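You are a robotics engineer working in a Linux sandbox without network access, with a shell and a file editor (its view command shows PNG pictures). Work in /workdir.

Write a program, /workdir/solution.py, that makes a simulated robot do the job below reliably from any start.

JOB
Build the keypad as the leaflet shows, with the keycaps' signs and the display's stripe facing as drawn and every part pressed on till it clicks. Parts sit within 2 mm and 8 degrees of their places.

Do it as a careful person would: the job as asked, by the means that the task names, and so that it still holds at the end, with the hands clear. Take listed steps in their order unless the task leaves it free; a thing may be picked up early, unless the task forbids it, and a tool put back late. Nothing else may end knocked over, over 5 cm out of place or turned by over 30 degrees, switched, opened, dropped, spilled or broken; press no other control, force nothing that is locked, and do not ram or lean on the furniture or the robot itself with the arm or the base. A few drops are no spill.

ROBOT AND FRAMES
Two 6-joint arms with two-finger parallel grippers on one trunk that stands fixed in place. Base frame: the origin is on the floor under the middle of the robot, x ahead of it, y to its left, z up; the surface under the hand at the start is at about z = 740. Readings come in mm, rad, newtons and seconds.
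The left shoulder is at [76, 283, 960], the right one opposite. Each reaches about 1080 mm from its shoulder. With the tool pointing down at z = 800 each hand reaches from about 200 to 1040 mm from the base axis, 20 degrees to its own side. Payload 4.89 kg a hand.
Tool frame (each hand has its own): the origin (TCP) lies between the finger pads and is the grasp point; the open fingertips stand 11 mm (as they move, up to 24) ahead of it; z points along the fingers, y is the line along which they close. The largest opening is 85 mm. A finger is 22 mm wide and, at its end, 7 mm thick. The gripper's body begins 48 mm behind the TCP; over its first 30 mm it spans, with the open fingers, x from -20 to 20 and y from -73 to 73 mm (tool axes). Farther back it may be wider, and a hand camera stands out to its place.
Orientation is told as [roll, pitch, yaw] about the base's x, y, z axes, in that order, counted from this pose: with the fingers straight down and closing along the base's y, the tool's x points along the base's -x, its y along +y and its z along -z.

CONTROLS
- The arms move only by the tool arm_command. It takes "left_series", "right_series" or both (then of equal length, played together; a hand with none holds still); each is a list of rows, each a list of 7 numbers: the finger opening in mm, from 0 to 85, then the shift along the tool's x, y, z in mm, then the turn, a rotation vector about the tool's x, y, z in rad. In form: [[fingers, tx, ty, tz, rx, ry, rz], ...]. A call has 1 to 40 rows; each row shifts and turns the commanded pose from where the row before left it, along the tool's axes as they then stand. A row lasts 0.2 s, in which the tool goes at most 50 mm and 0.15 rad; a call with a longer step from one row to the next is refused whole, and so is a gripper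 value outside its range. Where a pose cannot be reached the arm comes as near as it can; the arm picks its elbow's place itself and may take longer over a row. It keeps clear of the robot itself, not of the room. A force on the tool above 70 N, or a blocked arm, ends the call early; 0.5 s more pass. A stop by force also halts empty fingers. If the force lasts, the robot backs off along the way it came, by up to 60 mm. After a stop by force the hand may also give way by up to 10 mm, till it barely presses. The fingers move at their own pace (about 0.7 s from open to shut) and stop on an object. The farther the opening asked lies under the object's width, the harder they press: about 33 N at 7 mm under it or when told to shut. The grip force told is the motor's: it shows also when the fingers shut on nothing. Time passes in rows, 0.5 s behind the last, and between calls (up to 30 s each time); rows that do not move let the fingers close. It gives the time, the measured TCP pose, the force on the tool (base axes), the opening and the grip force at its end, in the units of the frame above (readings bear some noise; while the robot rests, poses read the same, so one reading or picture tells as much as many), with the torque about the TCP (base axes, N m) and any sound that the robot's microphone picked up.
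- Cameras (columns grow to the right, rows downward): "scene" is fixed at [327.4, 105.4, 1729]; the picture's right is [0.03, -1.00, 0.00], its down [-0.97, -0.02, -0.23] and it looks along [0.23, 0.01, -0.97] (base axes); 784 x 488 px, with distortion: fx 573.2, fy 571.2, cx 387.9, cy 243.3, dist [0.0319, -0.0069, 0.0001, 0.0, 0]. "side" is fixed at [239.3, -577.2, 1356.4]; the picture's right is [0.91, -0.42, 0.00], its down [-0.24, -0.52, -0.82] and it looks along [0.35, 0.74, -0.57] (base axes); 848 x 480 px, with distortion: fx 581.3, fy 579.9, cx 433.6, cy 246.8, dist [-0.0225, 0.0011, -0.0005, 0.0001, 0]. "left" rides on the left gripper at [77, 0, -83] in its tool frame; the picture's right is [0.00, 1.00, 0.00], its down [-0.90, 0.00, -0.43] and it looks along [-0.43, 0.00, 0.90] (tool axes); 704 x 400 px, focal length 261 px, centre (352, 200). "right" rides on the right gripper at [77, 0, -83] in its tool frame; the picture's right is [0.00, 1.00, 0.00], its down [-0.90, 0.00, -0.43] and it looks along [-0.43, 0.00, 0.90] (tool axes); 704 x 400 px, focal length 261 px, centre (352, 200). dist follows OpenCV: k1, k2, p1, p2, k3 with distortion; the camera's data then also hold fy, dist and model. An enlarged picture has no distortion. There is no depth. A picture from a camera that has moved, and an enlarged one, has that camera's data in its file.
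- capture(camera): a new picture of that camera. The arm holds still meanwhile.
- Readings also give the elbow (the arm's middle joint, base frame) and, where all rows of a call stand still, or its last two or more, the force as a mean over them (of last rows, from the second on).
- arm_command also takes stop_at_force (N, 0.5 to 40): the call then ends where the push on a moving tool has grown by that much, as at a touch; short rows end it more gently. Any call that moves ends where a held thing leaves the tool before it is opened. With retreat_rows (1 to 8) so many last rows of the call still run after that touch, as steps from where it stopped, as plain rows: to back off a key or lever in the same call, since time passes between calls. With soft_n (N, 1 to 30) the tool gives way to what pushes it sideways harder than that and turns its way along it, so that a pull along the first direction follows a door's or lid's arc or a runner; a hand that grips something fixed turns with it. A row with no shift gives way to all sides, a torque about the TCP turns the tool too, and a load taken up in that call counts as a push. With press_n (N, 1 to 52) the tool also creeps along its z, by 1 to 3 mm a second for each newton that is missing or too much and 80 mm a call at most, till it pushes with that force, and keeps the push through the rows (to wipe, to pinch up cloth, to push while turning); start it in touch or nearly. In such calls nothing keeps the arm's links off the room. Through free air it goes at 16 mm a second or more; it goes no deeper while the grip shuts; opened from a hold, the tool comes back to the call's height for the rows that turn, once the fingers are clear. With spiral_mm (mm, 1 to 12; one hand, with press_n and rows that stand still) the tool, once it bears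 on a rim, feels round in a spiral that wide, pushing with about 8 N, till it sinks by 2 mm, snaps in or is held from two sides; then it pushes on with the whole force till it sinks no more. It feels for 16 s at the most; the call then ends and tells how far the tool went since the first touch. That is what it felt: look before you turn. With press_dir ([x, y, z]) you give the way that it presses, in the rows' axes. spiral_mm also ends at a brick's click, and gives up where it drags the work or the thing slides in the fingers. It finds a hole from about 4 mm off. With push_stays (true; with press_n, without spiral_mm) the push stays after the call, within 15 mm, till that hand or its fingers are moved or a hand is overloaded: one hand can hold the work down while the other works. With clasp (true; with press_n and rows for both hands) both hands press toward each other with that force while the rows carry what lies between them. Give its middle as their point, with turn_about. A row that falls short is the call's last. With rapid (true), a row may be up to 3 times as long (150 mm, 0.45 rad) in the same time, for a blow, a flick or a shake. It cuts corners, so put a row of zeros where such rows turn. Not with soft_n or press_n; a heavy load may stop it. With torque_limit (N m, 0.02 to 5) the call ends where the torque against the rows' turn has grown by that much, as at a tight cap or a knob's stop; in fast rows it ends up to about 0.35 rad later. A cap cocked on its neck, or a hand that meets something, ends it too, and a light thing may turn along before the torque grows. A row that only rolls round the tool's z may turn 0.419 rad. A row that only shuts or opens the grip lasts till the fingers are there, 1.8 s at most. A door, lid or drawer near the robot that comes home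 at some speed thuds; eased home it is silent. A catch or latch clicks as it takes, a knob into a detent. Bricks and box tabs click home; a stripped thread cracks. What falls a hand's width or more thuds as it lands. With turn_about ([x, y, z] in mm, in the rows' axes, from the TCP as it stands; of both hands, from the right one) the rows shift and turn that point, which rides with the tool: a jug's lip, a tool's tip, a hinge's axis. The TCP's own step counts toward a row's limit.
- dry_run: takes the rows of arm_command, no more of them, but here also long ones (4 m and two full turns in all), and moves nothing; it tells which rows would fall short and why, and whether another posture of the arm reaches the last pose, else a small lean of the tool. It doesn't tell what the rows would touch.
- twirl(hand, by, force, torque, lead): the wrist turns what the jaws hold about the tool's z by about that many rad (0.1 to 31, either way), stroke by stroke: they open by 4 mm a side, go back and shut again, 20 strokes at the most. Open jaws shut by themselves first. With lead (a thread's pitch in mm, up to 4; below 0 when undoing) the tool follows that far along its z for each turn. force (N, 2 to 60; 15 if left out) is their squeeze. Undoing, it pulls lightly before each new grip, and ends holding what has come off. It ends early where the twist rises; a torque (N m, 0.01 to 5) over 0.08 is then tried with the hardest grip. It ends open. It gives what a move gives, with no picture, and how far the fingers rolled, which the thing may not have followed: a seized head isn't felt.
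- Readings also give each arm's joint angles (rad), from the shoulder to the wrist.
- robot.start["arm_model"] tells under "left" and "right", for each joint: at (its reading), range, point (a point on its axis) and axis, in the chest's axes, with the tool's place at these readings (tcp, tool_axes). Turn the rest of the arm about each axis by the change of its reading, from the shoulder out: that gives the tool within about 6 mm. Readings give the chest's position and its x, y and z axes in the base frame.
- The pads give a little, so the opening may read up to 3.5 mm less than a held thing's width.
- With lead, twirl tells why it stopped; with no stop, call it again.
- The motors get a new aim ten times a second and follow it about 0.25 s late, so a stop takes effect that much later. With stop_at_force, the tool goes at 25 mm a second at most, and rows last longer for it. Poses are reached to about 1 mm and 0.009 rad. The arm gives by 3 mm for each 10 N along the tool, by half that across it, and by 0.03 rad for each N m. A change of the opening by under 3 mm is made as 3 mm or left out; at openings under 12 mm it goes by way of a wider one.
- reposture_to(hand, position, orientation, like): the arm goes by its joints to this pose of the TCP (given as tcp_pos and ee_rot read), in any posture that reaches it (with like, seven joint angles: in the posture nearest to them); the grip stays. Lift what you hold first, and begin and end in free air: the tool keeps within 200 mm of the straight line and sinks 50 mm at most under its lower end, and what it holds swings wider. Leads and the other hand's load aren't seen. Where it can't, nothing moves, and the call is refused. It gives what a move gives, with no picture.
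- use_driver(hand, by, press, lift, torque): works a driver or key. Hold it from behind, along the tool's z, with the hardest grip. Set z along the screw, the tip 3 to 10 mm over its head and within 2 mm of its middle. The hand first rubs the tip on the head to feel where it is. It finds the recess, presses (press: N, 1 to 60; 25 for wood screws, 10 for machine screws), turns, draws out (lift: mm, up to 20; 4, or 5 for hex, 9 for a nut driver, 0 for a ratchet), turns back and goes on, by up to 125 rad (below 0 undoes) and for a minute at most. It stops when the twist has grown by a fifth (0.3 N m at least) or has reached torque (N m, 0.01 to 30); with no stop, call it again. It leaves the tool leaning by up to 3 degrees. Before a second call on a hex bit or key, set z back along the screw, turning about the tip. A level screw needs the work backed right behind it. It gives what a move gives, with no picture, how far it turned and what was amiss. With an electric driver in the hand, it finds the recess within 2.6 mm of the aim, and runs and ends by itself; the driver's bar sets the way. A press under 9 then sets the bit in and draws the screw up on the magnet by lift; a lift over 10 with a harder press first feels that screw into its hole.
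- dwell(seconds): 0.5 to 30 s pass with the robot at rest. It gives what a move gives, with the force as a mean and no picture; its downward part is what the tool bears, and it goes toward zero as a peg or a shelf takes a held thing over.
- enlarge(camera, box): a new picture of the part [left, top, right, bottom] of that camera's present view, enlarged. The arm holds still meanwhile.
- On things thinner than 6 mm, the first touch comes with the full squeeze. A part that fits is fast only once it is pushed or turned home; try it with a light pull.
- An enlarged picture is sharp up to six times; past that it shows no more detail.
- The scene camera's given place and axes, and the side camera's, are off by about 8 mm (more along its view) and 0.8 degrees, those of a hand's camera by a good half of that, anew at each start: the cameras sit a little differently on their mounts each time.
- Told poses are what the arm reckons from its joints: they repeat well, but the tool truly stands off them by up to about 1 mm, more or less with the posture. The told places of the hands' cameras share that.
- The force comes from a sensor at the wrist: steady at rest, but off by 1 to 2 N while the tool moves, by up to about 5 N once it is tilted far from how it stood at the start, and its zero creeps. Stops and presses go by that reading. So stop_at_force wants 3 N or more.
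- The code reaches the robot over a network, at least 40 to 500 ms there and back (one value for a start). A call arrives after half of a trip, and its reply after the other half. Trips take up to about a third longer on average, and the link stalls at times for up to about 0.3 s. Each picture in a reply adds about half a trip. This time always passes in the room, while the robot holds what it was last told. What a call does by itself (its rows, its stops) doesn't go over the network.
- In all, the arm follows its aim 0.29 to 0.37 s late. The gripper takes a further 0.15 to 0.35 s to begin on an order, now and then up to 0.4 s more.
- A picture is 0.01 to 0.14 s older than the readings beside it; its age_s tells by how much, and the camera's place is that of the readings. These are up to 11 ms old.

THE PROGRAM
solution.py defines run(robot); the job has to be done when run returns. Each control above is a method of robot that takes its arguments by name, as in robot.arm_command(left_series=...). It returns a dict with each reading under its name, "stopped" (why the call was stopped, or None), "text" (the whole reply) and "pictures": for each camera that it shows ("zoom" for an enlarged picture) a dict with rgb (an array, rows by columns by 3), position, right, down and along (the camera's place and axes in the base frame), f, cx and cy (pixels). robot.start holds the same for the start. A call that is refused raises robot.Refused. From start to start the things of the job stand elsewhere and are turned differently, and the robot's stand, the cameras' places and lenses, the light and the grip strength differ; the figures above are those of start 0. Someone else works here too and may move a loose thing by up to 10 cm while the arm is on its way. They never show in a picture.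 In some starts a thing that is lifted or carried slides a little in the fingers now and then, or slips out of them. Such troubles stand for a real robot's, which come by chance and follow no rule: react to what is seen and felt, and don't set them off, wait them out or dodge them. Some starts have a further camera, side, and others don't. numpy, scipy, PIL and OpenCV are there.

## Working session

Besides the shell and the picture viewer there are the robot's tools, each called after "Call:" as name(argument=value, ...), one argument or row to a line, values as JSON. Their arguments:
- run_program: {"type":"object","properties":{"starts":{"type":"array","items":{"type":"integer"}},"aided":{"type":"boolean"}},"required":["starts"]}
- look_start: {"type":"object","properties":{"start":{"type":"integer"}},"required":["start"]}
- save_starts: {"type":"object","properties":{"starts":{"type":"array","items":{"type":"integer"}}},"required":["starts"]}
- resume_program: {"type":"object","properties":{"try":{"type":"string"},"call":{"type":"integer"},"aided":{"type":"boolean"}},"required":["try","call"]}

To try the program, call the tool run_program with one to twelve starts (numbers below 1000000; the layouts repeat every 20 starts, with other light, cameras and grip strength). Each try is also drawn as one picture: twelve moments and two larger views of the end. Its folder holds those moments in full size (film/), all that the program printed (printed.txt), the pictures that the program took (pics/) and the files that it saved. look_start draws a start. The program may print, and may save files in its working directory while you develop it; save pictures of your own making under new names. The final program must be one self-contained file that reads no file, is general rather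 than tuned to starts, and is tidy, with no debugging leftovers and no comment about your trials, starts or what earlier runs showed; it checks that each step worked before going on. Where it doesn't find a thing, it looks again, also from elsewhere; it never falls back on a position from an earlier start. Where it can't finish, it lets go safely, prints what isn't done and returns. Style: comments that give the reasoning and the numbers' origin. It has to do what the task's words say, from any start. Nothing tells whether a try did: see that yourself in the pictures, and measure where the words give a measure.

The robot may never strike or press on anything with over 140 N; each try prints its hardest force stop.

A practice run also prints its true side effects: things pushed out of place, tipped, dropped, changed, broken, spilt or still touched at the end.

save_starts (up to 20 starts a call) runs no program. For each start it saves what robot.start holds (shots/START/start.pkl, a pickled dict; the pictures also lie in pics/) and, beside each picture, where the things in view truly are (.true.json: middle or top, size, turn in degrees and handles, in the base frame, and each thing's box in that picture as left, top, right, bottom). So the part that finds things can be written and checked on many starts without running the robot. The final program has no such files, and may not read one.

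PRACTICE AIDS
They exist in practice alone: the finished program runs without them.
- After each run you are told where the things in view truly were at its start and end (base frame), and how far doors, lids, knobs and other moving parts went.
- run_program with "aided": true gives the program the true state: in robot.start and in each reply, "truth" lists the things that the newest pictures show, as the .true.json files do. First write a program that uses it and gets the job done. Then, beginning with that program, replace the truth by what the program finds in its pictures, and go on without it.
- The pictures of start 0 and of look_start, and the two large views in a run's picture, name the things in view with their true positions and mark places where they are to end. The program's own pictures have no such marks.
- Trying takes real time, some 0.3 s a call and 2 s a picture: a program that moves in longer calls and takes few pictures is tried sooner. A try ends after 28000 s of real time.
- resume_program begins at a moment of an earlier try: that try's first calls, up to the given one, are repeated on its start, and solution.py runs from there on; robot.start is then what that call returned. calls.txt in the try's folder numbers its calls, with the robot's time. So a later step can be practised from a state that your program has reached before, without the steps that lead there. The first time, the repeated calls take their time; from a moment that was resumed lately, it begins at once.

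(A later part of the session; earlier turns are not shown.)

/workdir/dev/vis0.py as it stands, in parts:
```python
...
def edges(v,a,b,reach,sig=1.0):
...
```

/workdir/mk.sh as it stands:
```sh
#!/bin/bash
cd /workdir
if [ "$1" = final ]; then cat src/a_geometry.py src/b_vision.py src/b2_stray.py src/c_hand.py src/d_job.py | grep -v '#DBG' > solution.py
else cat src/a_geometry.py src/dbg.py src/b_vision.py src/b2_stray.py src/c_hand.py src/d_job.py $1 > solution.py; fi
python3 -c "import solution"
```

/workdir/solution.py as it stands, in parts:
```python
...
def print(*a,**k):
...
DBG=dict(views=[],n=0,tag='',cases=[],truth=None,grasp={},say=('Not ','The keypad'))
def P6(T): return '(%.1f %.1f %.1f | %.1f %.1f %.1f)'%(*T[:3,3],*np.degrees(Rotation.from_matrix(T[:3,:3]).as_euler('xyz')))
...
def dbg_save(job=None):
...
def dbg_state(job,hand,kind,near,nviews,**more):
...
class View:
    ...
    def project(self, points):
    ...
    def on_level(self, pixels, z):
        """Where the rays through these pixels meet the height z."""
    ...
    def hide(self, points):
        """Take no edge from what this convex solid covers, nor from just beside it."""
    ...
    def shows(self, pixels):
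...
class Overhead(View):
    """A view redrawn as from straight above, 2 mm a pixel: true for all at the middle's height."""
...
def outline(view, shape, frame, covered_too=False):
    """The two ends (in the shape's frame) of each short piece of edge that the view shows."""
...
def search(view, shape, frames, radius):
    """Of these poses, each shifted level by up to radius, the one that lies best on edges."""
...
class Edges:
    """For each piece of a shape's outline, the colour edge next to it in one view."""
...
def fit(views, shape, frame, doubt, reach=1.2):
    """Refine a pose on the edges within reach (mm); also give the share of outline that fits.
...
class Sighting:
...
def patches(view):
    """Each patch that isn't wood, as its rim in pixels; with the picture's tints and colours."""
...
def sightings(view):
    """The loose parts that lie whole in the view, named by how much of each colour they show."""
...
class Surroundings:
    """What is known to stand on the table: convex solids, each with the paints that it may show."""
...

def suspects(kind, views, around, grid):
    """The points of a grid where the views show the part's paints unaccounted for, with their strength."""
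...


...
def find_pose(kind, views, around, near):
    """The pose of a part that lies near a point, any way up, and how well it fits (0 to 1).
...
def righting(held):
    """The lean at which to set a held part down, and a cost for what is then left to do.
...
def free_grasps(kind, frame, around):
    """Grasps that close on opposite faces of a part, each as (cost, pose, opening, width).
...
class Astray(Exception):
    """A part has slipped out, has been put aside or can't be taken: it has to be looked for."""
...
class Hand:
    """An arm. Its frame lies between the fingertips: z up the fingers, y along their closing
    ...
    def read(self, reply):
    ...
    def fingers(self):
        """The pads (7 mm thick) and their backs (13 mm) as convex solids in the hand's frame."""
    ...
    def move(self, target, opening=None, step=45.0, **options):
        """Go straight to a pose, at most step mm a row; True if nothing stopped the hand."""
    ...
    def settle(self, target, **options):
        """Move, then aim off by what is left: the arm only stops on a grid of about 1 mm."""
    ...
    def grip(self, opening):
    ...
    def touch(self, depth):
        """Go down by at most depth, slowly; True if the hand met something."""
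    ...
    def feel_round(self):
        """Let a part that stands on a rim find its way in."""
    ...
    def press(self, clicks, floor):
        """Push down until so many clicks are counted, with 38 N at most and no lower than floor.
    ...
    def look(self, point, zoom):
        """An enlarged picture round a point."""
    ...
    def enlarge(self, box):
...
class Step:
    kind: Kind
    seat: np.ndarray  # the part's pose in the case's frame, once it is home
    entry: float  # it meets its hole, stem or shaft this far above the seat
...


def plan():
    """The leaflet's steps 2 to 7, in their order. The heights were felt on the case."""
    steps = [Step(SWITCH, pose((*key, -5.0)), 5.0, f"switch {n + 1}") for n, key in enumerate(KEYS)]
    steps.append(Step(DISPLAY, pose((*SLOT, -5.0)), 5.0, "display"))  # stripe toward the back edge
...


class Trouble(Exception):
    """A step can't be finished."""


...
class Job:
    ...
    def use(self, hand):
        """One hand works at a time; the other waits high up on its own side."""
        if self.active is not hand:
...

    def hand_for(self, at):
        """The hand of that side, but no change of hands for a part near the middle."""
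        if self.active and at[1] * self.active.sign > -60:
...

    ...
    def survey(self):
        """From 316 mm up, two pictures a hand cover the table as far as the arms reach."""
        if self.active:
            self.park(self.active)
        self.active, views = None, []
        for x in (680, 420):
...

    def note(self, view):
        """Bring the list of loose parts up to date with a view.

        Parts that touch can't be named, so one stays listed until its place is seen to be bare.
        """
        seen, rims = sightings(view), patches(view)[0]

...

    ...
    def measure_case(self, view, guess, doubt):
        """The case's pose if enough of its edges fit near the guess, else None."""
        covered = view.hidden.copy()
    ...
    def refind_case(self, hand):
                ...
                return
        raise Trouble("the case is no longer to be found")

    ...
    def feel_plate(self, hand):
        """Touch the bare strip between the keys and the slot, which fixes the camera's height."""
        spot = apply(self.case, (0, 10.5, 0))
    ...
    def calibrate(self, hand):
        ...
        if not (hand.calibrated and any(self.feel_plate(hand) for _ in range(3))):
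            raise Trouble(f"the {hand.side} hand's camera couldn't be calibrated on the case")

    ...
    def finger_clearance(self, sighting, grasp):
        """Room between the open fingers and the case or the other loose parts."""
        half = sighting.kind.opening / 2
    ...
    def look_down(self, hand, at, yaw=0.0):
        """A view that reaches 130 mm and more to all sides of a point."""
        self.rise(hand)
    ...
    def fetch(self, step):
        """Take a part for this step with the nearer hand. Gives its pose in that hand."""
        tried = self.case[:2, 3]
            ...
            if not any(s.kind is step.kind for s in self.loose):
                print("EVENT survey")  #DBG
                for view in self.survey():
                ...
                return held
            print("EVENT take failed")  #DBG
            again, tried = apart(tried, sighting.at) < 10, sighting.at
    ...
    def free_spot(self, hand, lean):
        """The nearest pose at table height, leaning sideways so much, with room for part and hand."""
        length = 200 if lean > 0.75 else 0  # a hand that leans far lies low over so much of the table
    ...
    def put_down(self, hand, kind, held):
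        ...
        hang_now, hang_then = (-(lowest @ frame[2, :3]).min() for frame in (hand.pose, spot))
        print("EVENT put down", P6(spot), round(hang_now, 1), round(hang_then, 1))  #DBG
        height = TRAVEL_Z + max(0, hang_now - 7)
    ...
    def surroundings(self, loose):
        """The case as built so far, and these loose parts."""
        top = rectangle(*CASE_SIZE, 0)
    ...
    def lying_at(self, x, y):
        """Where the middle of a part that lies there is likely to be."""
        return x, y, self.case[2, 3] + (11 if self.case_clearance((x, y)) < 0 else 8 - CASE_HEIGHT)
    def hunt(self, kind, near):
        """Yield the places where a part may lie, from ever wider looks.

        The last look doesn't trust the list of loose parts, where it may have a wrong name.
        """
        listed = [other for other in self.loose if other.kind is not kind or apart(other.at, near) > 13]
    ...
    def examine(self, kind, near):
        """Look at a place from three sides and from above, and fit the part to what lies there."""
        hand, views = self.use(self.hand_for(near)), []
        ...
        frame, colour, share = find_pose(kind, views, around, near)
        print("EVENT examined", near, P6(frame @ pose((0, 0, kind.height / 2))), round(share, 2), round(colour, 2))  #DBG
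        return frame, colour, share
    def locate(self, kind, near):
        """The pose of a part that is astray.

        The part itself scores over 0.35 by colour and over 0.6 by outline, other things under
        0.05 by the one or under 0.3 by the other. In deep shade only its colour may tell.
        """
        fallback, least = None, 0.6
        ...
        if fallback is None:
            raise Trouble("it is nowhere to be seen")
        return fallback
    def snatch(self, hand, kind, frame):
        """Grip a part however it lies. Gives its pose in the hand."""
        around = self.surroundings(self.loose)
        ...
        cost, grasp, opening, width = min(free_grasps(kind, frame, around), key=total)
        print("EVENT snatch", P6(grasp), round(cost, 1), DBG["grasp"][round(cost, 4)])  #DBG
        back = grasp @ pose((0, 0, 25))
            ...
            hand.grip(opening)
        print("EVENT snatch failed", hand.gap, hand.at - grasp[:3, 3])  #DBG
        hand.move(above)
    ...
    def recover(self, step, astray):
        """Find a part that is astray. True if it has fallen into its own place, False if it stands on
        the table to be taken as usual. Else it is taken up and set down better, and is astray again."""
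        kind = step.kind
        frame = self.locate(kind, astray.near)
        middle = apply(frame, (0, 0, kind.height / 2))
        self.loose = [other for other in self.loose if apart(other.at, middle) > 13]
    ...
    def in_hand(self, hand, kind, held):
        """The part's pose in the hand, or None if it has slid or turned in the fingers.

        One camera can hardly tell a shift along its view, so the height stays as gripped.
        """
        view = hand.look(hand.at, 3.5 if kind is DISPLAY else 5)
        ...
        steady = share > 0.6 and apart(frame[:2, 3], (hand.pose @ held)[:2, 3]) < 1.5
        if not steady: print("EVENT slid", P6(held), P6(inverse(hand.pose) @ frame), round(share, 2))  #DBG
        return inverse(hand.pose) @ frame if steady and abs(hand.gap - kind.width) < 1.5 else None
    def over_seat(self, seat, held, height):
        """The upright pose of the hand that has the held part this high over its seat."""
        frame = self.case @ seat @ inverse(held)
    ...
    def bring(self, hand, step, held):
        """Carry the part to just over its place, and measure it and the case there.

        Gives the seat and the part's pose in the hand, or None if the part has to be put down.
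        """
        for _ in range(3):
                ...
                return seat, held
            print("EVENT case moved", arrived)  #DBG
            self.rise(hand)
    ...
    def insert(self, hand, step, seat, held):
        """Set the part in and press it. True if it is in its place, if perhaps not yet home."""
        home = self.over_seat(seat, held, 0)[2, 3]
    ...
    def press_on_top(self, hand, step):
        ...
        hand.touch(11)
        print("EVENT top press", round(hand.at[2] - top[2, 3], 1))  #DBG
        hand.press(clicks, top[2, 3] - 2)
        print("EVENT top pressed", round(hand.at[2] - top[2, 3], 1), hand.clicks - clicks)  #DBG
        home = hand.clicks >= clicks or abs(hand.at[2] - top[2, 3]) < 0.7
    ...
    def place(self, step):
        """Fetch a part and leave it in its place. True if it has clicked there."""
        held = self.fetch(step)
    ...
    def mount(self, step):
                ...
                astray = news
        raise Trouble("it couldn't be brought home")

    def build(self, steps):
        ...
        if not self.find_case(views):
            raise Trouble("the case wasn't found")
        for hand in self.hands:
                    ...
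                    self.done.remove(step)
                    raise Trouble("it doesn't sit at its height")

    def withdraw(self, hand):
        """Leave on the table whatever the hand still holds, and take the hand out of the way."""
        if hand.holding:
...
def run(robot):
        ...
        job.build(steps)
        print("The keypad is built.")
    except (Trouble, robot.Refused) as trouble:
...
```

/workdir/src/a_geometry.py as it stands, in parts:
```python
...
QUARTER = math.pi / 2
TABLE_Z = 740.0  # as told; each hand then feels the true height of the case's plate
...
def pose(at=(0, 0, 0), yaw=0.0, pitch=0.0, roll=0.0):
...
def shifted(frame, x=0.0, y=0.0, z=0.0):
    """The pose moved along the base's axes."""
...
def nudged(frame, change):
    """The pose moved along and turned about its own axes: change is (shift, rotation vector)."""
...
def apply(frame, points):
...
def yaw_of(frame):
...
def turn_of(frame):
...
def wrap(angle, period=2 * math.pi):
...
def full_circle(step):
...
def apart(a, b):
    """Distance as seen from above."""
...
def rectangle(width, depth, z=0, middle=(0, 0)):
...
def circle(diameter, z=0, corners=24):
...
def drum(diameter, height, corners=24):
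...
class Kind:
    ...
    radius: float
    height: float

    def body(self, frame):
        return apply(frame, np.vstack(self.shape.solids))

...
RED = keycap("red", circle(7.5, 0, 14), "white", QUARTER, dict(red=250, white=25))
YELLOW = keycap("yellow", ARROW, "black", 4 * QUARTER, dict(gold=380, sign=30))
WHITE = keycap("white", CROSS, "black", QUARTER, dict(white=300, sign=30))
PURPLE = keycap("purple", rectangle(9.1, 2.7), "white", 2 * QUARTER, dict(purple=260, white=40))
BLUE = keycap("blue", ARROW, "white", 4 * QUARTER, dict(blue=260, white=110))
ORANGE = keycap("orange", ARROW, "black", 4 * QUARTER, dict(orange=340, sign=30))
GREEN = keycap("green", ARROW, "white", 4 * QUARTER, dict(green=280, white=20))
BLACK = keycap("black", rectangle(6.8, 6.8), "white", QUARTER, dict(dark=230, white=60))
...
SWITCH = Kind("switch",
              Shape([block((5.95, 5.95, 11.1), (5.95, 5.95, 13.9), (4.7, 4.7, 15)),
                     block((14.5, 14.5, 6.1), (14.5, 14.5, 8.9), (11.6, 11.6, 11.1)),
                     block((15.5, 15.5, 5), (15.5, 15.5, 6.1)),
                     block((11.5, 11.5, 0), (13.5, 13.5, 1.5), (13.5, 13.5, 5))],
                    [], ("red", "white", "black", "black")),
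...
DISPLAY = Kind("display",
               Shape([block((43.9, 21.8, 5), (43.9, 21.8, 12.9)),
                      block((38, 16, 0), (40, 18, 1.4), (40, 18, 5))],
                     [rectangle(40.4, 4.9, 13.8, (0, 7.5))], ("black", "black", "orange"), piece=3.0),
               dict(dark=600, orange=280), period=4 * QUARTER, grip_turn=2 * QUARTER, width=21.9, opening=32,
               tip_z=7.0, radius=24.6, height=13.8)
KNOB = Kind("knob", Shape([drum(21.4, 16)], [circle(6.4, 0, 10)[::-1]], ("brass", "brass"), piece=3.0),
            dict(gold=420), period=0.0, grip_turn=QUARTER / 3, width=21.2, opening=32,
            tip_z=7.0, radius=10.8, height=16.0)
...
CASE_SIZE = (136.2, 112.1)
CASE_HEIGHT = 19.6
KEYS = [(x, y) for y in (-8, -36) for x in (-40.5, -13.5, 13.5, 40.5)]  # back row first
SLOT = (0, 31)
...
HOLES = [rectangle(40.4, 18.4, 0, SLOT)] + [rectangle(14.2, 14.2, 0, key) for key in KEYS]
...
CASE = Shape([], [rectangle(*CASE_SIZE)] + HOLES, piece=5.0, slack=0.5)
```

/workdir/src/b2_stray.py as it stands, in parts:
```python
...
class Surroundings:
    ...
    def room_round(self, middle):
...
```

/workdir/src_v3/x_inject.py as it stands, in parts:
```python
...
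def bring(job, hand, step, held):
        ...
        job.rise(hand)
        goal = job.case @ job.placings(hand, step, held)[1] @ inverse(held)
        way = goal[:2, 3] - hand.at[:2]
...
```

```bash
cd /workdir && cat > src/d_job.py <<'E'


# ---------------------------------------------------------------- the job

@dataclass(eq=False)
class Step:
    kind: Kind
    seat: np.ndarray  # the part's pose in the case's frame, once it is home
    entry: float  # it meets its hole, stem or shaft this far above the seat
    label: str


def plan():
    """The leaflet's steps 2 to 7, in their order. The heights follow from the parts' sizes."""
    steps = [Step(SWITCH, pose((*key, -5.0)), 5.0, f"switch {n + 1}") for n, key in enumerate(KEYS)]
    steps.append(Step(DISPLAY, pose((*SLOT, -5.0)), 5.0, "display"))  # stripe toward the back edge
    # Quarter turns as drawn: the arrows point up (yellow), left (blue), down (orange), right (green).
    caps = ((RED, 0), (YELLOW, 1), (WHITE, 0), (PURPLE, 0), (BLUE, 2), (ORANGE, -1), (GREEN, 0), (BLACK, 0))
    steps += [Step(kind, pose((*key, 6.4), turns * QUARTER), 3.6, kind.name)
              for key, (kind, turns) in zip(KEYS, caps)]
    return steps + [Step(KNOB, pose((*shaft, 2.8)), 10.7, side + " knob")
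                    for shaft, side in zip(SHAFTS, ("left", "right"))]


class Trouble(Exception):
    """A step can't be finished."""


TRAVEL_Z = TABLE_Z + 50  # fingertips; a held part then clears the finished keypad (38 mm) by 5 mm
TABLE_EDGE = 310  # nearer to the robot than this, what shows may be the floor or the robot's foot
LEVEL = (3, 3, 0, 0, 0, 0.05)  # doubt in the case's pose once its height has been felt


class Job:
    def __init__(self, robot):
        self.hands = Hand(robot, "left"), Hand(robot, "right")
        self.active = None
        self.case = None
        self.case_lost = False
        self.loose = []
        self.leaflet = np.zeros((0, 2))  # points of its outline, as if they lay on the table
        self.done = []
        self.vain = 0  # grasps in a row that have missed a stray part
        self.dice = np.random.default_rng(0)
        self.standpoints = itertools.cycle(((0, 230), (-50, 160), (-30, 290)))

    # ------------------------------------------------------------ getting about

    def rise(self, hand):
        if hand.at[2] < TRAVEL_Z - 2:
            hand.move(shifted(hand.aim, z=TRAVEL_Z - hand.at[2]))

    def park(self, hand):
        self.rise(hand)
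        hand.move(pose((430, 400 * hand.sign, TABLE_Z + 260)))

    def use(self, hand):
        """One hand works at a time; the other waits high up on its own side."""
        if self.active is not hand:
            self.park(self.hands[hand is self.hands[0]])
            self.active = hand
        self.rise(hand)
        return hand

    def hand_for(self, at):
        """The hand of that side, but no change of hands for a part near the middle."""
        if self.active and at[1] * self.active.sign > -60:
            return self.active
        return self.hands[int(at[1] < 0)]

    def case_clearance(self, at):
        """Distance from the case's sides; below 0 over the case."""
        local = apply(inverse(self.case), (*at[:2], 0))[:2]
        beyond = abs(local) - np.array(CASE_SIZE) / 2
        return norm(np.maximum(beyond, 0)) + min(beyond.max(), 0)

    def leaflet_foot(self, y):
        """The x at which the leaflet stands, if it does at this y."""
        beside = self.leaflet[abs(self.leaflet[:, 1] - y) < 60]
        return beside[:, 0].min() if len(beside) else math.inf

    def awkwardness(self, hand, frame):
        """A cost for a pose of the hand: its wrist near the stop (3.05 rad), its camera near the leaflet.

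        The camera stands out 100 mm, 90 mm up, where the leaning leaflet is 35 mm behind its foot.
        """
        twist = abs(hand.twist(frame[:3, 3], yaw_of(frame)))
        x, y, _ = apply(pose(frame[:3, 3], yaw_of(frame)), (-100, 0, 0))
        return 0.3 * twist + 100 * (twist > 2.9) + 2 * max(0, 15 - (self.leaflet_foot(y) + 35 - x))

    # ------------------------------------------------------------ looking round

    def survey(self):
        """From 316 mm up, two pictures a hand cover the table as far as the arms reach.

        Each further survey is taken from a little elsewhere.
        """
        if self.active:
            self.park(self.active)
        self.active, views = None, []
        ahead, aside = next(self.standpoints)
        for x in (680, 420):
            for hand in self.hands:
                hand.move(pose((x + ahead, aside * hand.sign, TABLE_Z + 316)), opening=85)
                views.append(hand.enlarge(OVER_FINGERS))
        return views

    def look_down(self, hand, at, yaw=0.0):
        """A view that reaches 130 mm and more to all sides of a point."""
        self.rise(hand)
        hand.move(pose((min(at[0], self.leaflet_foot(at[1])), at[1], TABLE_Z + 210), yaw), opening=85)
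        return hand.enlarge(OVER_FINGERS)

    def note(self, view):
        """Bring the list of loose parts up to date with a view.

        Parts that touch can't be named, so one stays listed until its place is seen to be bare.
        """
        seen, rims = sightings(view), patches(view)[0]

        def stale(old):
            place = np.r_[old.at, TABLE_Z + 7]
            bare = all(cv2.pointPolygonTest(rim, view.project(place).tolist(), False) < 0 for rim in rims)
            in_sight = view.shows(view.project(circle(70) + place)).all()
            return (bare and in_sight) or any(apart(old.at, new.at) < 20 for new in seen)

        listed = [old for old in self.loose if not stale(old)] + seen
        self.loose = [each for each in listed if self.case_clearance(each.at) > 0]

    def measure_case(self, view, guess, doubt=LEVEL):
        """The case's pose if enough of its edges fit near the guess, else None."""
        covered = view.hidden.copy()
        for step in self.done:
            view.hide(step.kind.body(guess @ step.seat))
        frame, share = fit([view], CASE, guess, doubt, 2.5)
        pieces = len(outline(view, CASE, frame)[0])
        view.hidden = covered
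        print("case", P6(guess), P6(frame), round(share, 2), pieces)  #DBG
        return frame if share > 0.7 and pieces > 25 else None  # more than any two sides' corner or one side

    def search_case(self, view, near, radius):
        """Look for the case within radius of a point. Gives its pose, or None."""
        # A built-up case is nearly the same after half a turn, but a push doesn't turn it that far.
        yaws = full_circle(math.radians(3))
        if self.case is not None:
            yaws = yaw_of(self.case) + np.radians(np.arange(-75, 76, 3))
        middle = np.r_[near[:2], view.hand.plate_z]
        guess = search(Overhead(view, middle, radius + 110), CASE, [pose(middle, yaw) for yaw in yaws], radius)
        if view.hand.calibrated:
            return self.measure_case(view, guess)
        guess = search(view, CASE, [nudged(guess, (0, 0, z, 0, 0, turn)) for z in range(-12, 13, 4)
                                    for turn in np.linspace(-0.04, 0.04, 5)], 12)
        return self.measure_case(view, guess, (5, 5, 10, 0.03, 0.03, 0.1))

    def keep_case(self, hand, frame):
        self.case, self.case_lost = pose(np.r_[frame[:2, 3], hand.plate_z], yaw_of(frame)), False

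    def find_case(self, views):
        """Try the large patches of a survey for the case. Those at the table's back are the leaflet."""
        large = []
        for view in views:
            for rim in patches(view)[0]:
                flat = view.on_level(rim, TABLE_Z)[:, :2]
                middle, sides, _ = cv2.minAreaRect(flat.astype("f4"))
                on_table = abs(middle[1]) < 450 and middle[0] > TABLE_EDGE - 30
                if max(sides) > 90 and min(sides) > 20 and on_table:
                    large.append((abs(sides[0] * sides[1] - 20000), view, flat, middle))  # the case, sides and all
        for _, view, _, middle in sorted(large, key=lambda patch: patch[0]):
            frame = self.search_case(view, middle, 70)
            if frame is not None:
                self.keep_case(view.hand, frame)
                self.leaflet = np.vstack([self.leaflet] + [flat[::5] for _, _, flat, at in large
                                                           if self.case_clearance(at) > 20 and at[0] > 650])
                print("leaflet", self.leaflet.min(0) if len(self.leaflet) else None)  #DBG
                return True
        return False

    def refind_case(self, hand):
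        """Look for the case from higher up, where a push of 100 mm to any side is still in the picture."""
        self.rise(hand)
        x, y, z = self.case[:3, 3]
        for height, yaw in ((170, 0), (290, 0), (220, 0.8), (220, -0.8)):
            hand.move(pose((min(x + 30, self.leaflet_foot(y) - 40), y, z + height), yaw))
            frame = self.search_case(hand.look((x, y, z), 1.3), (x, y), height - 30)
            if frame is not None:
                self.keep_case(hand, frame)
                return
        raise Trouble("the case is no longer to be found")

    # ------------------------------------------------------------ calibrating a hand's camera

    def fit_mount(self, hand):
        """Find the camera's place on the hand, all but its height, from four views of the case.

        With the hand turned between the views, an error in that place moves the case about.
        """
        sights = []
        for yaw, offset, zoom in ((0, (25, 0, 130), 1.7), (-1.1, (20, 25, 75), 1.5),
                                  (0, (0, -30, 50), 1.5), (1.1, (20, 0, 75), 1.5)):
            top = self.case[:3, 3]
            hand.move(pose(top, yaw) @ pose(offset), opening=85)
            view = hand.look(top, zoom)
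            frame = self.search_case(view, top, 110)
            if frame is None:
                self.refind_case(hand)
                return False
            self.keep_case(hand, frame)
            if apart(top, frame[:2, 3]) > 25:  # more than the camera's error: it has been pushed
                return False
            sights.append(Edges(view, CASE, frame, 2.0))
        told = hand.mount

        def misses(values):
            hand.mount = nudged(told, values[:6])
            return [edges.misses(nudged(self.case, (*values[6:8], 0, 0, 0, values[8]))) for edges in sights]

        values = np.zeros(9)
        for loss in ("linear", "cauchy"):
            values = least_squares(lambda trial: np.concatenate(misses(trial)), values, x_scale="jac",
                                   loss=loss, f_scale=0.3).x
        print("cal", values, np.array([np.median(abs(e)) for e in misses(values)]))  #DBG
        if max(np.median(abs(each)) for each in misses(values)) > 0.7:  # pixels: three times an edge's noise
            hand.mount = told
            return False
        self.case = nudged(self.case, (*values[6:8], 0, 0, 0, values[8]))
        return True

    def feel_plate(self, hand):
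        """Touch the bare strip between the keys and the slot, which fixes the camera's height."""
        above = pose(apply(self.case, (0, 10.5, 30)), wrap(yaw_of(self.case), math.pi))
        hand.move(above, opening=0)
        touched = not hand.move(shifted(above, z=-42), step=1.5, stop_at_force=4)
        felt = hand.at[2]
        hand.move(above)
        frame = self.measure_case(hand.look(self.case[:3, 3], 1.4), self.case)
        if not touched or frame is None or apart(frame[:2, 3], self.case[:2, 3]) > 2:
            self.refind_case(hand)  # the case has been pushed, so the touch may have been elsewhere
            return False
        hand.mount = shifted(hand.mount, z=felt - hand.plate_z)
        hand.plate_z = self.case[2, 3] = felt
        print("plate", P6(self.case), "mount", P6(hand.mount))  #DBG
        return True

    def calibrate(self, hand):
        self.use(hand)
        hand.calibrated = any(self.fit_mount(hand) for _ in range(4))
        if not (hand.calibrated and any(self.feel_plate(hand) for _ in range(3))):
            raise Trouble(f"the {hand.side} hand's camera couldn't be calibrated on the case")

    # ------------------------------------------------------------ taking a part that stands on the table

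    def finger_clearance(self, sighting, grasp):
        """Room between the open fingers and the case or the other loose parts."""
        half = sighting.kind.opening / 2
        rim = apply(grasp, [(x, y, 0) for x in (-11, 0, 11) for y in (-half - 13, -half, half, half + 13)])
        gaps = [apart(point, other.at) - other.kind.radius
                for point in rim for other in self.loose if other is not sighting]
        return min(gaps + [self.case_clearance(point) for point in rim])

    def best_seat(self, hand, step, held):
        """Of the turns in which the part looks as drawn, the one that suits the hand best: (cost, seat).

        Among the keys the fingers should close across the rows, which have the wider gap.
        """
        options = []
        for turn in full_circle(step.kind.period or QUARTER):
            seat = step.seat @ pose(yaw=turn)
            target = self.case @ seat @ inverse(held)
            along = abs(math.sin(yaw_of(target) - yaw_of(self.case))) * (step.kind.grip_turn == QUARTER)
            options.append((self.awkwardness(hand, target) + 2 * along, seat))
        return min(options, key=lambda option: option[0])

    def choose_grasp(self, hand, step, sighting, frame):
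        """The grasp that suits the hand best, both here and at the part's place."""
        def cost(grasp):
            return (self.awkwardness(hand, grasp) + self.best_seat(hand, step, inverse(grasp) @ frame)[0]
                    + 0.5 * max(0, 5 - self.finger_clearance(sighting, grasp)))

        return min((frame @ pose((0, 0, step.kind.tip_z), turn) for turn in full_circle(step.kind.grip_turn)),
                   key=cost)

    def take(self, hand, step, near):
        """Measure the part twice, ever closer, and grip it. Gives its pose in the hand, or None."""
        kind, table = step.kind, hand.plate_z - CASE_HEIGHT
        doubt = (3, 3, 0, 0, 0, 0.1 if kind.period else 0)
        hand.move(pose((*near, TABLE_Z + 68)), opening=kind.opening)
        wide = hand.look((*near, table), 2.2)
        self.note(wide)
        sighting = min((each for each in self.loose if each.kind is kind and apart(each.at, near) < 25),
                       key=lambda each: apart(each.at, near), default=None)
        print("wide", [(s.kind.name, s.at) for s in sightings(wide)])  #DBG
        if sighting is None:
            return None
        turned = [pose((*sighting.at, table), yaw) for yaw in np.arange(0, kind.period or 0.1, 0.1)]
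        frame, share = fit([wide], kind.shape, search(wide, kind.shape, turned, 6), doubt)
        grasp = self.choose_grasp(hand, step, sighting, frame)
        print("first", P6(frame), round(share, 2), "clear", round(self.finger_clearance(sighting, grasp), 1))  #DBG
        if share < 0.6 or self.finger_clearance(sighting, grasp) < 0:
            return None
        hand.move(shifted(grasp, z=TRAVEL_Z - grasp[2, 3]))
        hand.move(shifted(grasp, z=table + 32 - grasp[2, 3]))
        better, share = fit([hand.look(kind.middle(frame), kind.zoom)], kind.shape, frame, doubt, 1.6)
        print("second", P6(better), round(share, 2))  #DBG
        if share < 0.6 or not hand.settle(better @ inverse(frame) @ grasp, step=5, stop_at_force=8):
            return None
        hand.grip(0)
        if abs(hand.gap - kind.width) > 1.2:
            hand.grip(kind.opening)
            return None
        self.loose.remove(sighting)
        held = inverse(hand.pose) @ better
        held[1, 3] = 0  # the fingers have centred it
        return held

    def fetch(self, step):
        """Take a part for this step with the nearer hand. Gives its pose in that hand."""
        def order(sighting):
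            at = sighting.at
            return at[0] < TABLE_EDGE, self.hand_for(at) is not self.active, apart(at, self.case[:2, 3])

        tried = self.case[:2, 3]
        for _ in range(3):
            if not any(each.kind is step.kind for each in self.loose):
                print("EVENT survey")  #DBG
                for view in self.survey():
                    self.note(view)
            sighting = min((each for each in self.loose if each.kind is step.kind), key=order, default=None)
            if sighting is None:
                break
            hand = self.use(self.hand_for(sighting.at))
            held = self.take(hand, step, sighting.at)
            if held is not None:
                return held
            print("EVENT take failed")  #DBG
            again, tried = apart(tried, sighting.at) < 10, sighting.at
            if again:
                break
            self.note(self.look_down(hand, sighting.at))  # someone may have moved it
        raise Astray(tried, hemmed_in=True)

    def free_spot(self, hand, lean):
        """The nearest pose at table height, leaning sideways so much, with room for part and hand."""
        length = 200 if lean > 0.75 else 0  # a hand that leans far lies low over so much of the table

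        def cost(option):
            x, y, side = option
            lane = [(x, y + side * along) for along in range(0, length + 1, 25)]
            gaps = [self.case_clearance(at) - 15 - 100 * self.case_lost for at in lane]
            gaps += [apart(at, other.at) - other.kind.radius for at in lane for other in self.loose]
            gaps += [self.leaflet_foot(at[1]) - x - 15 for at in lane]
            gaps.append(600 - abs(y + 1.7 * side * length))  # keeps the wrist over the table
            return apart((x, y), hand.at) + 20 * max(0, 45 - min(gaps))

        reachable = itertools.product(range(400, 641, 20), hand.sign * np.arange(0, 361, 20), (-1, 1))
        x, y, side = min(reachable, key=cost)
        return pose((x, y, hand.plate_z - CASE_HEIGHT), side * QUARTER, lean)

    def put_down(self, hand, kind, held):
        """Set the held part on a free spot, as upright as the hand can. Gives where it then lies."""
        spot = self.free_spot(hand, righting(held)[0])
        lowest = np.vstack([kind.body(held), rectangle(22, 22)])  # the part or a fingertip
        hang_now, hang_then = (-(lowest @ frame[2, :3]).min() for frame in (hand.pose, spot))
        print("EVENT put down", P6(spot), round(hang_now, 1), round(hang_then, 1))  #DBG
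        height = TRAVEL_Z + max(0, hang_now - 7)
        hand.move(shifted(hand.aim, z=max(0, height - hand.at[2])), step=15)
        # The hand keeps its lean on the way, and changes it only over the free spot.
        leaning = pose(-hand.aim[:3, 3]) @ hand.aim
        hand.move(pose((*spot[:2, 3], height), yaw_of(spot) - hand.yaw) @ leaning, step=25)
        hand.move(shifted(spot, z=hang_then + 25))
        if hand.move(shifted(spot, z=hang_then + 5), step=4, stop_at_force=6):
            hand.touch(10)
        print("set at", P6(hand.pose @ held), hand.at[2] - spot[2, 3] - hang_then)  #DBG
        hand.grip(hand.gap + 12)
        self.rise(hand)
        return kind.middle(spot @ held)

    # ------------------------------------------------------------ getting a dropped part back

    def surroundings(self, loose):
        """The case as built so far, and these loose parts."""
        top = rectangle(*CASE_SIZE)
        things = [(("wall",), np.vstack([top - (0, 0, 0.1), top - (0, 0, CASE_HEIGHT)])), (("plate",), top)]
        things += [(("hole",), hole + (0, 0, 0.01)) for hole in HOLES]
        things += [(("steel",), drum(*size, 8) + (*shaft, 0))
                   for shaft in SHAFTS for size in ((13, 2), (6.5, 13))]  # the nut and the shaft
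        for step in self.done:
            shape = step.kind.shape
            for paint, corners in zip(shape.paints, shape.solids + shape.marks):
                things.append(((paint,), np.maximum(apply(step.seat, corners), (-math.inf, -math.inf, 0))))
        things = [(paints, apply(self.case, corners)) for paints, corners in things]
        table = self.case[2, 3] - CASE_HEIGHT
        for other in loose:
            bounds = drum(2 * other.kind.radius + 4, other.kind.height, 8) + (*other.at, table)
            things.append((("wood", *other.kind.shape.paints), bounds))
        return Surroundings(things, table)

    def lying_at(self, x, y):
        """Where the middle of a part that lies there is likely to be."""
        return x, y, self.case[2, 3] + (11 if self.case_clearance((x, y)) < 0 else 8 - CASE_HEIGHT)

    def hunt(self, kind, near):
        """Yield the places where a part may lie, from ever wider looks.

        The last look doesn't trust the list of loose parts, where it may stand under a wrong name.
        """
        listed = [other for other in self.loose if other.kind is not kind or apart(other.at, near) > 13]
        self.loose = listed
        for wide, known in ((False, listed), (True, listed), (True, [])):
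            hand = self.use(self.hand_for(near))
            if wide or self.case_lost or self.case_clearance(near) < 60:
                self.refind_case(hand)
            views = self.survey() if wide else [self.look_down(hand, near, yaw) for yaw in (1.2, -1.2)]
            grid = np.array([[self.lying_at(x, y) for x in range(240, 900, 4)] for y in range(-540, 541, 4)])
            found = [(strength - apart(at, near) / 500 - (at[0] < TABLE_EDGE), at)
                     for strength, at in suspects(kind, views, self.surroundings(known), grid)
                     if at[0] < self.leaflet_foot(at[1]) and (wide or apart(at, near) < 220)]
            found.sort(key=lambda each: -each[0])
            print("suspects", [(round(float(a), 2), b) for a, b in found[:6]])  #DBG
            for view in views:
                self.note(view)
            yield from (at for _, at in found[:8 if wide else 3])
            yield np.array(self.lying_at(*near))

    def examine(self, kind, near):
        """Look at a place from three sides and from above, and fit the part to what lies there."""
        hand, views = self.use(self.hand_for(near)), []
        stand = (min(near[0], self.leaflet_foot(near[1]) - 50), near[1], TABLE_Z + 62)
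        turn = self.dice.uniform(-0.3, 0.3)  # so that a second look isn't the first over again
        for yaw, ahead in ((turn - 2, 0), (turn, 0), (turn + 2, 0), (hand.sign * -QUARTER, 55)):
            hand.move(pose(stand, yaw) @ pose((ahead, 0, 0)), opening=85)
            views.append(hand.look(near, 1.8))
            case = self.measure_case(views[-1], self.case) if self.case_clearance(near) < 30 else None
            if case is not None:
                self.keep_case(hand, case)
        dbg_state(self, hand, kind, near, 4)  #DBG
        around = self.surroundings([other for other in self.loose if apart(other.at, near) > 15])
        return find_pose(kind, views, around, near, self.dice)

    def locate(self, kind, near):
        """The pose of a part that is astray.

        The part itself fits by over 0.35 in colour and over 0.6 in outline; other things stay
        under 0.05 in the one or under 0.3 in the other. In deep shade only its colour may tell.
        """
        fallback, least = None, 0.6
        for spot in self.hunt(kind, near):
            frame, colour, share = self.examine(kind, spot)
            print("EVENT examined", spot, P6(frame @ pose((0, 0, kind.height / 2))), round(share, 2), round(colour, 2))  #DBG
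            if colour > 0.15 and share > 0.4:
                return frame
            if colour > least:
                fallback, least = frame, colour
        if fallback is None:
            raise Trouble("it is nowhere to be seen")
        return fallback

    def snatch(self, hand, kind, frame):
        """Grip a part however it lies. Gives its pose in the hand."""
        def cost(option):
            chance = 2 * self.vain * self.dice.random()  # a grasp that fails isn't tried for ever
            return option[0] + self.awkwardness(hand, option[1]) + chance

        room = self.surroundings(self.loose).room_round(frame[:3, 3])
        _, grasp, opening, width = min(free_grasps(kind, frame, room), key=cost)
        print("EVENT snatch", P6(grasp), round(_, 1), DBG["grasp"][round(_, 4)])  #DBG
        back = grasp @ pose((0, 0, 25))
        above = shifted(back, z=max(0, TRAVEL_Z + 12 - back[2, 3]))
        hand.move(above, opening=opening)
        if hand.move(back, step=5, stop_at_force=8):
            hand.settle(grasp, step=3, stop_at_force=8)
        if norm(hand.at - grasp[:3, 3]) < 2.5:
            hand.grip(0)
            if abs(hand.gap - width) < 3:
                self.vain = 0
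                return inverse(hand.pose) @ frame
            hand.grip(opening)
        print("EVENT snatch failed", hand.gap, hand.at - grasp[:3, 3])  #DBG
        hand.move(above)
        self.vain += 1
        raise Astray(kind.middle(frame), hemmed_in=True)

    def recover(self, step, astray):
        """Find a part that is astray.

        True if it has fallen into its own place, False if it stands free on the table. Any other
        way it is picked up and set down better, and is astray once more.
        """
        kind = step.kind
        frame = self.locate(kind, astray.near)
        middle = kind.middle(frame)
        self.loose = [other for other in self.loose if apart(other.at, middle) > 13]
        off = inverse(self.case @ step.seat) @ frame
        if frame[2, 2] > 0.98:  # upright within 11 degrees
            if norm(off[:3, 3]) < 3 and abs(wrap(yaw_of(off), kind.period or 0.1)) < 0.15:
                return True
            on_table = frame[2, 3] < self.case[2, 3] - CASE_HEIGHT + 3
            if on_table and self.case_clearance(middle) > 30 and not astray.hemmed_in:
                self.loose.append(Sighting(kind, middle[:2]))
                return False
        hand = self.use(self.hand_for(middle))
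        raise Astray(self.put_down(hand, kind, self.snatch(hand, kind, frame)))

    # ------------------------------------------------------------ mounting a part

    def in_hand(self, hand, kind, held):
        """The part's pose in the hand, or None if it has slid or turned in the fingers.

        One camera can hardly tell a shift along its view, so the height stays as gripped.
        """
        reckoned = hand.pose @ held
        frame, share = fit([hand.look(hand.at, kind.zoom)], kind.shape, reckoned, (1.5, 1.5, 0, 0, 0, 0))
        print("held", P6(held), P6(inverse(hand.pose) @ frame), round(share, 2))  #DBG
        steady = share > 0.6 and apart(frame[:2, 3], reckoned[:2, 3]) < 1.5
        if not steady: print("EVENT slid", P6(held), P6(inverse(hand.pose) @ frame), round(share, 2))  #DBG
        return inverse(hand.pose) @ frame if steady and abs(hand.gap - kind.width) < 1.5 else None

    def over_seat(self, seat, held, height):
        """The upright pose of the hand that has the held part this high over its seat."""
        frame = self.case @ seat @ inverse(held)
        upright = pose(frame[:3, 3], yaw_of(frame))
        return shifted(upright, *(apply(self.case @ seat, (0, 0, height)) - apply(upright, held[:3, 3])))

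    def bring(self, hand, step, held):
        """Carry the part to just over its place, and measure it and the case there.

        Gives the seat and the part's pose in the hand, or None if the part has to be put down.
        """
        def view_of_case(zoom):
            view = hand.look(self.case[:3, 3], zoom)
            view.hide(step.kind.body(hand.pose @ held))
            return view

        for _ in range(3):
            seat = self.best_seat(hand, step, held)[1]
            above = self.over_seat(seat, held, step.entry + 6)
            self.rise(hand)
            hand.move(shifted(above, z=TRAVEL_Z - above[2, 3]), step=25)
            arrived = hand.move(above, step=5, stop_at_force=6)
            held = self.in_hand(hand, step.kind, held)
            if held is None:
                return None
            case = self.measure_case(view_of_case(1.4), self.case)
            if case is not None and arrived:
                self.keep_case(hand, case)
                return seat, held
            print("EVENT case moved", arrived)  #DBG
            self.rise(hand)
            case = self.search_case(view_of_case(1), self.case[:2, 3], 110)  # someone may have pushed it
            if case is None:
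                break
            self.keep_case(hand, case)
        self.case_lost = True
        return None

    def insert(self, hand, step, seat, held):
        """Set the part in and press it. True if it is in its place, if perhaps not yet home."""
        home = self.over_seat(seat, held, 0)[2, 3]
        rim = home + 2.6  # a part that has gone in waits 1 to 2 mm over its seat, one on a rim 3.6 or more
        clicks = hand.clicks + 1
        hand.settle(self.over_seat(seat, held, step.entry + 2), stop_at_force=6)
        hand.touch(step.entry + 5)
        print("touch", P6(inverse(self.case @ seat) @ hand.pose @ held))  #DBG
        if hand.at[2] > rim:
            print("on rim", P6(inverse(self.case @ seat) @ hand.pose @ held))  #DBG
            hand.feel_round()
        if hand.at[2] < rim:
            hand.press(clicks, home - 2)
        print("pressed", P6(inverse(self.case @ seat) @ hand.pose @ held), hand.clicks - clicks)  #DBG
        inside = hand.clicks >= clicks or hand.at[2] < home + 0.5
        if not inside: print("EVENT not inside", hand.at[2] - home)  #DBG
        self.case_lost = not inside
        return inside

    def place(self, step):
        """Fetch a part and leave it in its place. True if it has clicked there."""
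        held = self.fetch(step)
        hand = self.active
        clicks = hand.clicks
        placing = self.bring(hand, step, held)
        if not (placing and self.insert(hand, step, *placing)):
            raise Astray(self.put_down(hand, step.kind, held))
        hand.grip(hand.gap + 3.6)  # about the least that the gripper does; it fits between the caps
        self.rise(hand)
        return hand.clicks > clicks

    def press_on_top(self, step):
        """Press a part that is in its place with the shut fingertips. True if it is then home."""
        hand = self.use(self.hand_for(self.case[:2, 3]))
        self.refind_case(hand)
        top = step.kind.height + step.seat[2, 3] + hand.plate_z
        above = pose((*apply(self.case, step.seat[:3, 3])[:2], TRAVEL_Z))
        clicks = hand.clicks + 1
        hand.move(above, opening=0)
        hand.touch(TRAVEL_Z - top + 3)
        print("EVENT top press", round(hand.at[2] - top, 1))  #DBG
        hand.press(clicks, top - 2)
        print("EVENT top pressed", round(hand.at[2] - top, 1), hand.clicks - clicks)  #DBG
        home = hand.clicks >= clicks or abs(hand.at[2] - top) < 0.7  # short of its click it stands 1 mm higher
        self.rise(hand)
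        return home

    def mount(self, step):
        astray = None
        for _ in range(25):  # turning an upside-down part over takes three or four rounds
            try:
                lies_in = astray is not None and self.recover(step, astray)
                if (not lies_in and self.place(step)) or self.press_on_top(step):
                    self.done.append(step)
                    return
                astray = Astray(apply(self.case, step.seat[:3, 3]))
            except Astray as news:
                astray = news
        raise Trouble("it couldn't be brought home")

    def build(self, steps):
        for _ in range(3):
            views = self.survey()
            if self.find_case(views):
                break
        else:
            raise Trouble("the case wasn't found")
        for hand in self.hands:
            self.calibrate(hand)
        for view in views:
            self.note(view)
        print(sorted((s.kind.name, s.at.round().tolist()) for s in self.loose))  #DBG
        for step in steps:
            print("=====", step.label); DBG["tag"] = step.label  #DBG
            self.mount(step)
        if sum(hand.clicks for hand in self.hands) < len(steps):  # a click went unheard, or a part popped out
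            for step in steps[len(KEYS):]:  # a keycap takes its switch down with it
                if not self.press_on_top(step):
                    self.done.remove(step)
                    raise Trouble("it doesn't sit at its height")

    def withdraw(self, hand):
        """Leave on the table whatever the hand still holds, and take the hand out of the way."""
        if hand.holding:
            hand.holding = False  # a slip now is no reason to stop
            self.rise(hand)
            hand.move(pose((*self.free_spot(hand, 0)[:2, 3], TRAVEL_Z), hand.yaw), step=25)
            hand.touch(TRAVEL_Z - TABLE_Z)
            hand.grip(hand.gap + 12)
        self.park(hand)


def run(robot):
    job, steps = Job(robot), plan()
    try:
        job.build(steps)
        print("The keypad is built.")
    except (Trouble, robot.Refused) as trouble:
        left = [step.label for step in steps if step not in job.done]
        print(f"Not done: {', '.join(left)}. Stopped at the first of these: {trouble}.")
    dbg_save(job)  #DBG
    for hand in job.hands:
        job.withdraw(hand)
E
python3 - <<'E'
def sub(f,a,b,n=1):
    s=open(f).read(); assert s.count(a)==1,(f,a,s.count(a)); open(f,'w').write(s.replace(a,b))
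A='src/a_geometry.py'
sub(A,"""    height: float

""","""    height: float
    zoom: float = 5.0  # of a close-up that holds it whole

""")
sub(A,"tip_z=7.0, radius=24.6, height=13.8)","tip_z=7.0, radius=24.6, height=13.8, zoom=3.5)")
sub('src/d_job.py',"# more than any two sides' corner or one side","# 25 pieces: about one side")
sub('src/x_inject.py',"job.placings","job.best_seat")
E
./mk.sh final && awk 'length>110 {print FNR": "length": "$0}' solution.py; wc -l solution.py; python3 -m pyflakes solution.py 2>&1 | head; grep -H -B3 "HEARD thud" runs/*/log.txt | cut -c1-200 | head -40
```

```text
807: 113:         path = [nudged(pose(on[:3], on[3]), np.r_[0, 0, 0, on[4:]]) for on in np.linspace(start, end, count + 1)]
809: 111:         rows = [[self.opening, *change[:3, 3] * TOOL_AXES, *turn_of(change) * TOOL_AXES] for change in changes]
1026: 111:         guess = search(Overhead(view, middle, radius + 110), CASE, [pose(middle, yaw) for yaw in yaws], radius)
1045: 115:                     large.append((abs(sides[0] * sides[1] - 20000), view, flat, middle))  # the case, sides and all
1452: 111:         home = hand.clicks >= clicks or abs(hand.at[2] - top) < 0.7  # short of its click it stands 1 mm higher
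1508 solution.py
python3.13: No module named pyflakes
runs/013_start4/log.txt-   #136 l 11 (564.1 -0.4 929.7 | 0.0 -0.2 0.1) gap 14.3 F [ 0.3 -0.4  0.3]   
runs/013_start4/log.txt-   #137 view 39
runs/013_start4/log.txt-case (529.7 -0.3 759.4 | 0.0 0.0 -83.2) (531.2 -0.8 759.1 | 0.0 0.0 -83.7) 0.95 182
runs/013_start4/log.txt:   #138 l 11 (534.4 -33.5 822.9 | 0.1 0.0 -68.3) gap 0.0 F [ 0.5 -0.1  1.1]  stopped in row 10 (left hand): the held thing left the tool; the commanded pose is now the meas HEA
--
runs/017_start3/log.txt-   #368 r 1 (600.9 -333.3 745.1 | -0.2 -0.1 -32.8) gap 27.6 F [-0.2 -0.6  0.2]   
runs/017_start3/log.txt-   #369 r 1 (600.9 -333.3 745.1 | -0.2 -0.1 -32.8) gap 17.5 F [-0.1  0.1 -0.2]   
runs/017_start3/log.txt-   #370 r 2 (600.4 -333.1 791.8 | -0.2 -0.1 -32.8) gap 17.5 F [ 0.  -0.2 -0.8]   
runs/017_start3/log.txt:   #371 r 13 (543.1 -69.3 791.5 | -0.3 0.0 70.5) gap 0.0 F [-0.5 -0.7 -0.8]  stopped in row 13 (right hand): the held thing left the tool; the commanded pose is now the mea HEA
--
runs/017_start8/log.txt-   #381 r 1 (548.0 -111.6 745.7 | -0.1 0.2 163.3) gap 28.5 F [-0.6  0.  -0.4]   
runs/017_start8/log.txt-   #382 r 1 (548.3 -110.6 745.6 | -0.1 0.2 163.3) gap 17.5 F [-0.4  0.  -0.4]   
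runs/017_start8/log.txt-   #383 r 2 (548.0 -110.8 791.8 | -0.1 0.1 163.3) gap 17.5 F [-0.2  0.1 -0.3]   
runs/017_start8/log.txt:   #384 r 23 (617.0 -91.4 792.4 | 0.1 -0.1 93.3) gap 0.0 F [-0.9  0.   0.3]  stopped in row 10 (right hand): the held thing left the tool; the commanded pose is now the mea HEA
--
runs/018_start12/log.txt-   #294 r 6 (500.4 -73.5 745.3 | -0.1 0.0 -58.4) gap 27.5 F [-0.6  0.2  0.3] {'stop_at_force': 8}  
runs/018_start12/log.txt-   #295 r 1 (500.5 -73.5 745.7 | -0.1 0.1 -58.4) gap 17.6 F [-1.  -0.2  2.5]   
runs/018_start12/log.txt-   #296 r 2 (500.8 -74.2 791.5 | -0.1 0.1 -58.4) gap 17.6 F [-0.7  0.2 -0.3]   
runs/018_start12/log.txt:   #297 r 20 (640.3 5.3 791.0 | 0.3 -0.2 99.7) gap 0.0 F [-0.7 -0.1  0.2]  stopped in row 20 (right hand): the held thing left the tool; the commanded pose is now the mea HEAR
--
runs/023_start3/log.txt-   #771 r 6 (522.6 -261.5 745.7 | 0.1 0.0 2.4) gap 28.3 F [ 0.1  0.  -0.5] {'stop_at_force': 8}  
runs/023_start3/log.txt-   #772 r 1 (523.6 -262.0 745.8 | 0.1 0.0 2.4) gap 17.1 F [-0.4 -0.2 -0.7]   
runs/023_start3/log.txt-   #773 r 1 (523.2 -261.4 790.7 | 0.2 0.0 2.4) gap 17.1 F [ 0.3  0.3 -1.2]   
runs/023_start3/log.txt:   #774 r 11 (584.6 -179.6 789.5 | 0.1 0.0 89.7) gap 0.0 F [-0.1  0.1 -0.5]  stopped in row 11 (right hand): the held thing left the tool; the commanded pose is now the mea HEA
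--
runs/024_start27/log.txt-   #531 r 1 (639.2 -18.4 746.0 | -0.0 -0.1 75.8) gap 28.4 F [-0.5  0.2 -0.2]   
runs/024_start27/log.txt-   #532 r 1 (639.2 -18.3 746.0 | -0.0 -0.1 75.8) gap 17.6 F [-0.3  0.5 -0.1]   
runs/024_start27/log.txt-   #533 r 1 (639.7 -18.4 790.7 | 0.0 -0.1 75.8) gap 17.6 F [-0.4  0.4 -0.7]   
runs/024_start27/log.txt:   #534 r 13 (528.3 49.0 790.7 | 0.0 -0.4 43.2) gap 0.0 F [-1.2 -0.2 -0.5]  stopped in row 6 (right hand): the held thing left the tool; the commanded pose is now the meas HEA
--
runs/024_start8/log.txt-   #1062 r 1 (466.8 -296.2 746.2 | 0.1 0.1 14.9) gap 28.5 F [-0.1 -0.3  0.1]   
runs/024_start8/log.txt-   #1063 r 1 (466.7 -296.1 745.4 | 0.1 0.1 14.9) gap 18.0 F [-0.4 -0.4  0. ]   
runs/024_start8/log.txt-   #1064 r 1 (466.0 -296.1 789.9 | 0.1 0.1 14.9) gap 18.0 F [-0.4 -0.1 -0.5]   
runs/024_start8/log.txt:   #1065 r 17 (572.6 -184.3 789.8 | 0.4 0.1 97.8) gap 0.0 F [-0.2  0.4 -0.1]  stopped in row 11 (right hand): the held thing left the tool; the commanded pose is now the mea HE
```

```bash
cd /workdir && python3 - <<'E'
def sub(f,a,b,n=1):
    s=open(f).read(); assert s.count(a)==1,(f,a,s.count(a)); open(f,'w').write(s.replace(a,b))
H,J='src/c_hand.py','src/d_job.py'
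sub(H,'''        path = [nudged(pose(on[:3], on[3]), np.r_[0, 0, 0, on[4:]]) for on in np.linspace(start, end, count + 1)]
        changes = [inverse(before) @ after for before, after in zip(path, path[1:])]
        rows = [[self.opening, *change[:3, 3] * TOOL_AXES, *turn_of(change) * TOOL_AXES] for change in changes]
''','''        path = [nudged(pose(stage[:3], stage[3]), np.r_[0, 0, 0, stage[4:]])
                for stage in np.linspace(start, end, count + 1)]
        changes = [inverse(before) @ after for before, after in zip(path, path[1:])]
        rows = [[self.opening, *each[:3, 3] * TOOL_AXES, *turn_of(each) * TOOL_AXES] for each in changes]
''')
sub(J,'''        guess = search(Overhead(view, middle, radius + 110), CASE, [pose(middle, yaw) for yaw in yaws], radius)
''','''        overhead = Overhead(view, middle, radius + 110)
        guess = search(overhead, CASE, [pose(middle, yaw) for yaw in yaws], radius)
''')
sub(J,'''                    large.append((abs(sides[0] * sides[1] - 20000), view, flat, middle))  # the case, sides and all
        for _, view, _, middle in sorted(large, key=lambda patch: patch[0]):
''','''                    large.append((sides[0] * sides[1], view, flat, middle))
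        large.sort(key=lambda patch: abs(patch[0] - 20000))  # mm^2 that the case covers, with its walls
        for _, view, _, middle in large:
''')
sub(J,'''        home = hand.clicks >= clicks or abs(hand.at[2] - top) < 0.7  # short of its click it stands 1 mm higher
''','''        home = hand.clicks >= clicks or abs(hand.at[2] - top) < 0.7  # before its click it is 1 mm higher
''')
sub(J,'''            self.active = hand
        self.rise(hand)
''','''            self.active = hand
            self.case[2, 3] = hand.plate_z  # the two arms reckon it differently by some tenths
        self.rise(hand)
''')
E
./mk.sh src/x_inject.py
```

```text
(no output)
```

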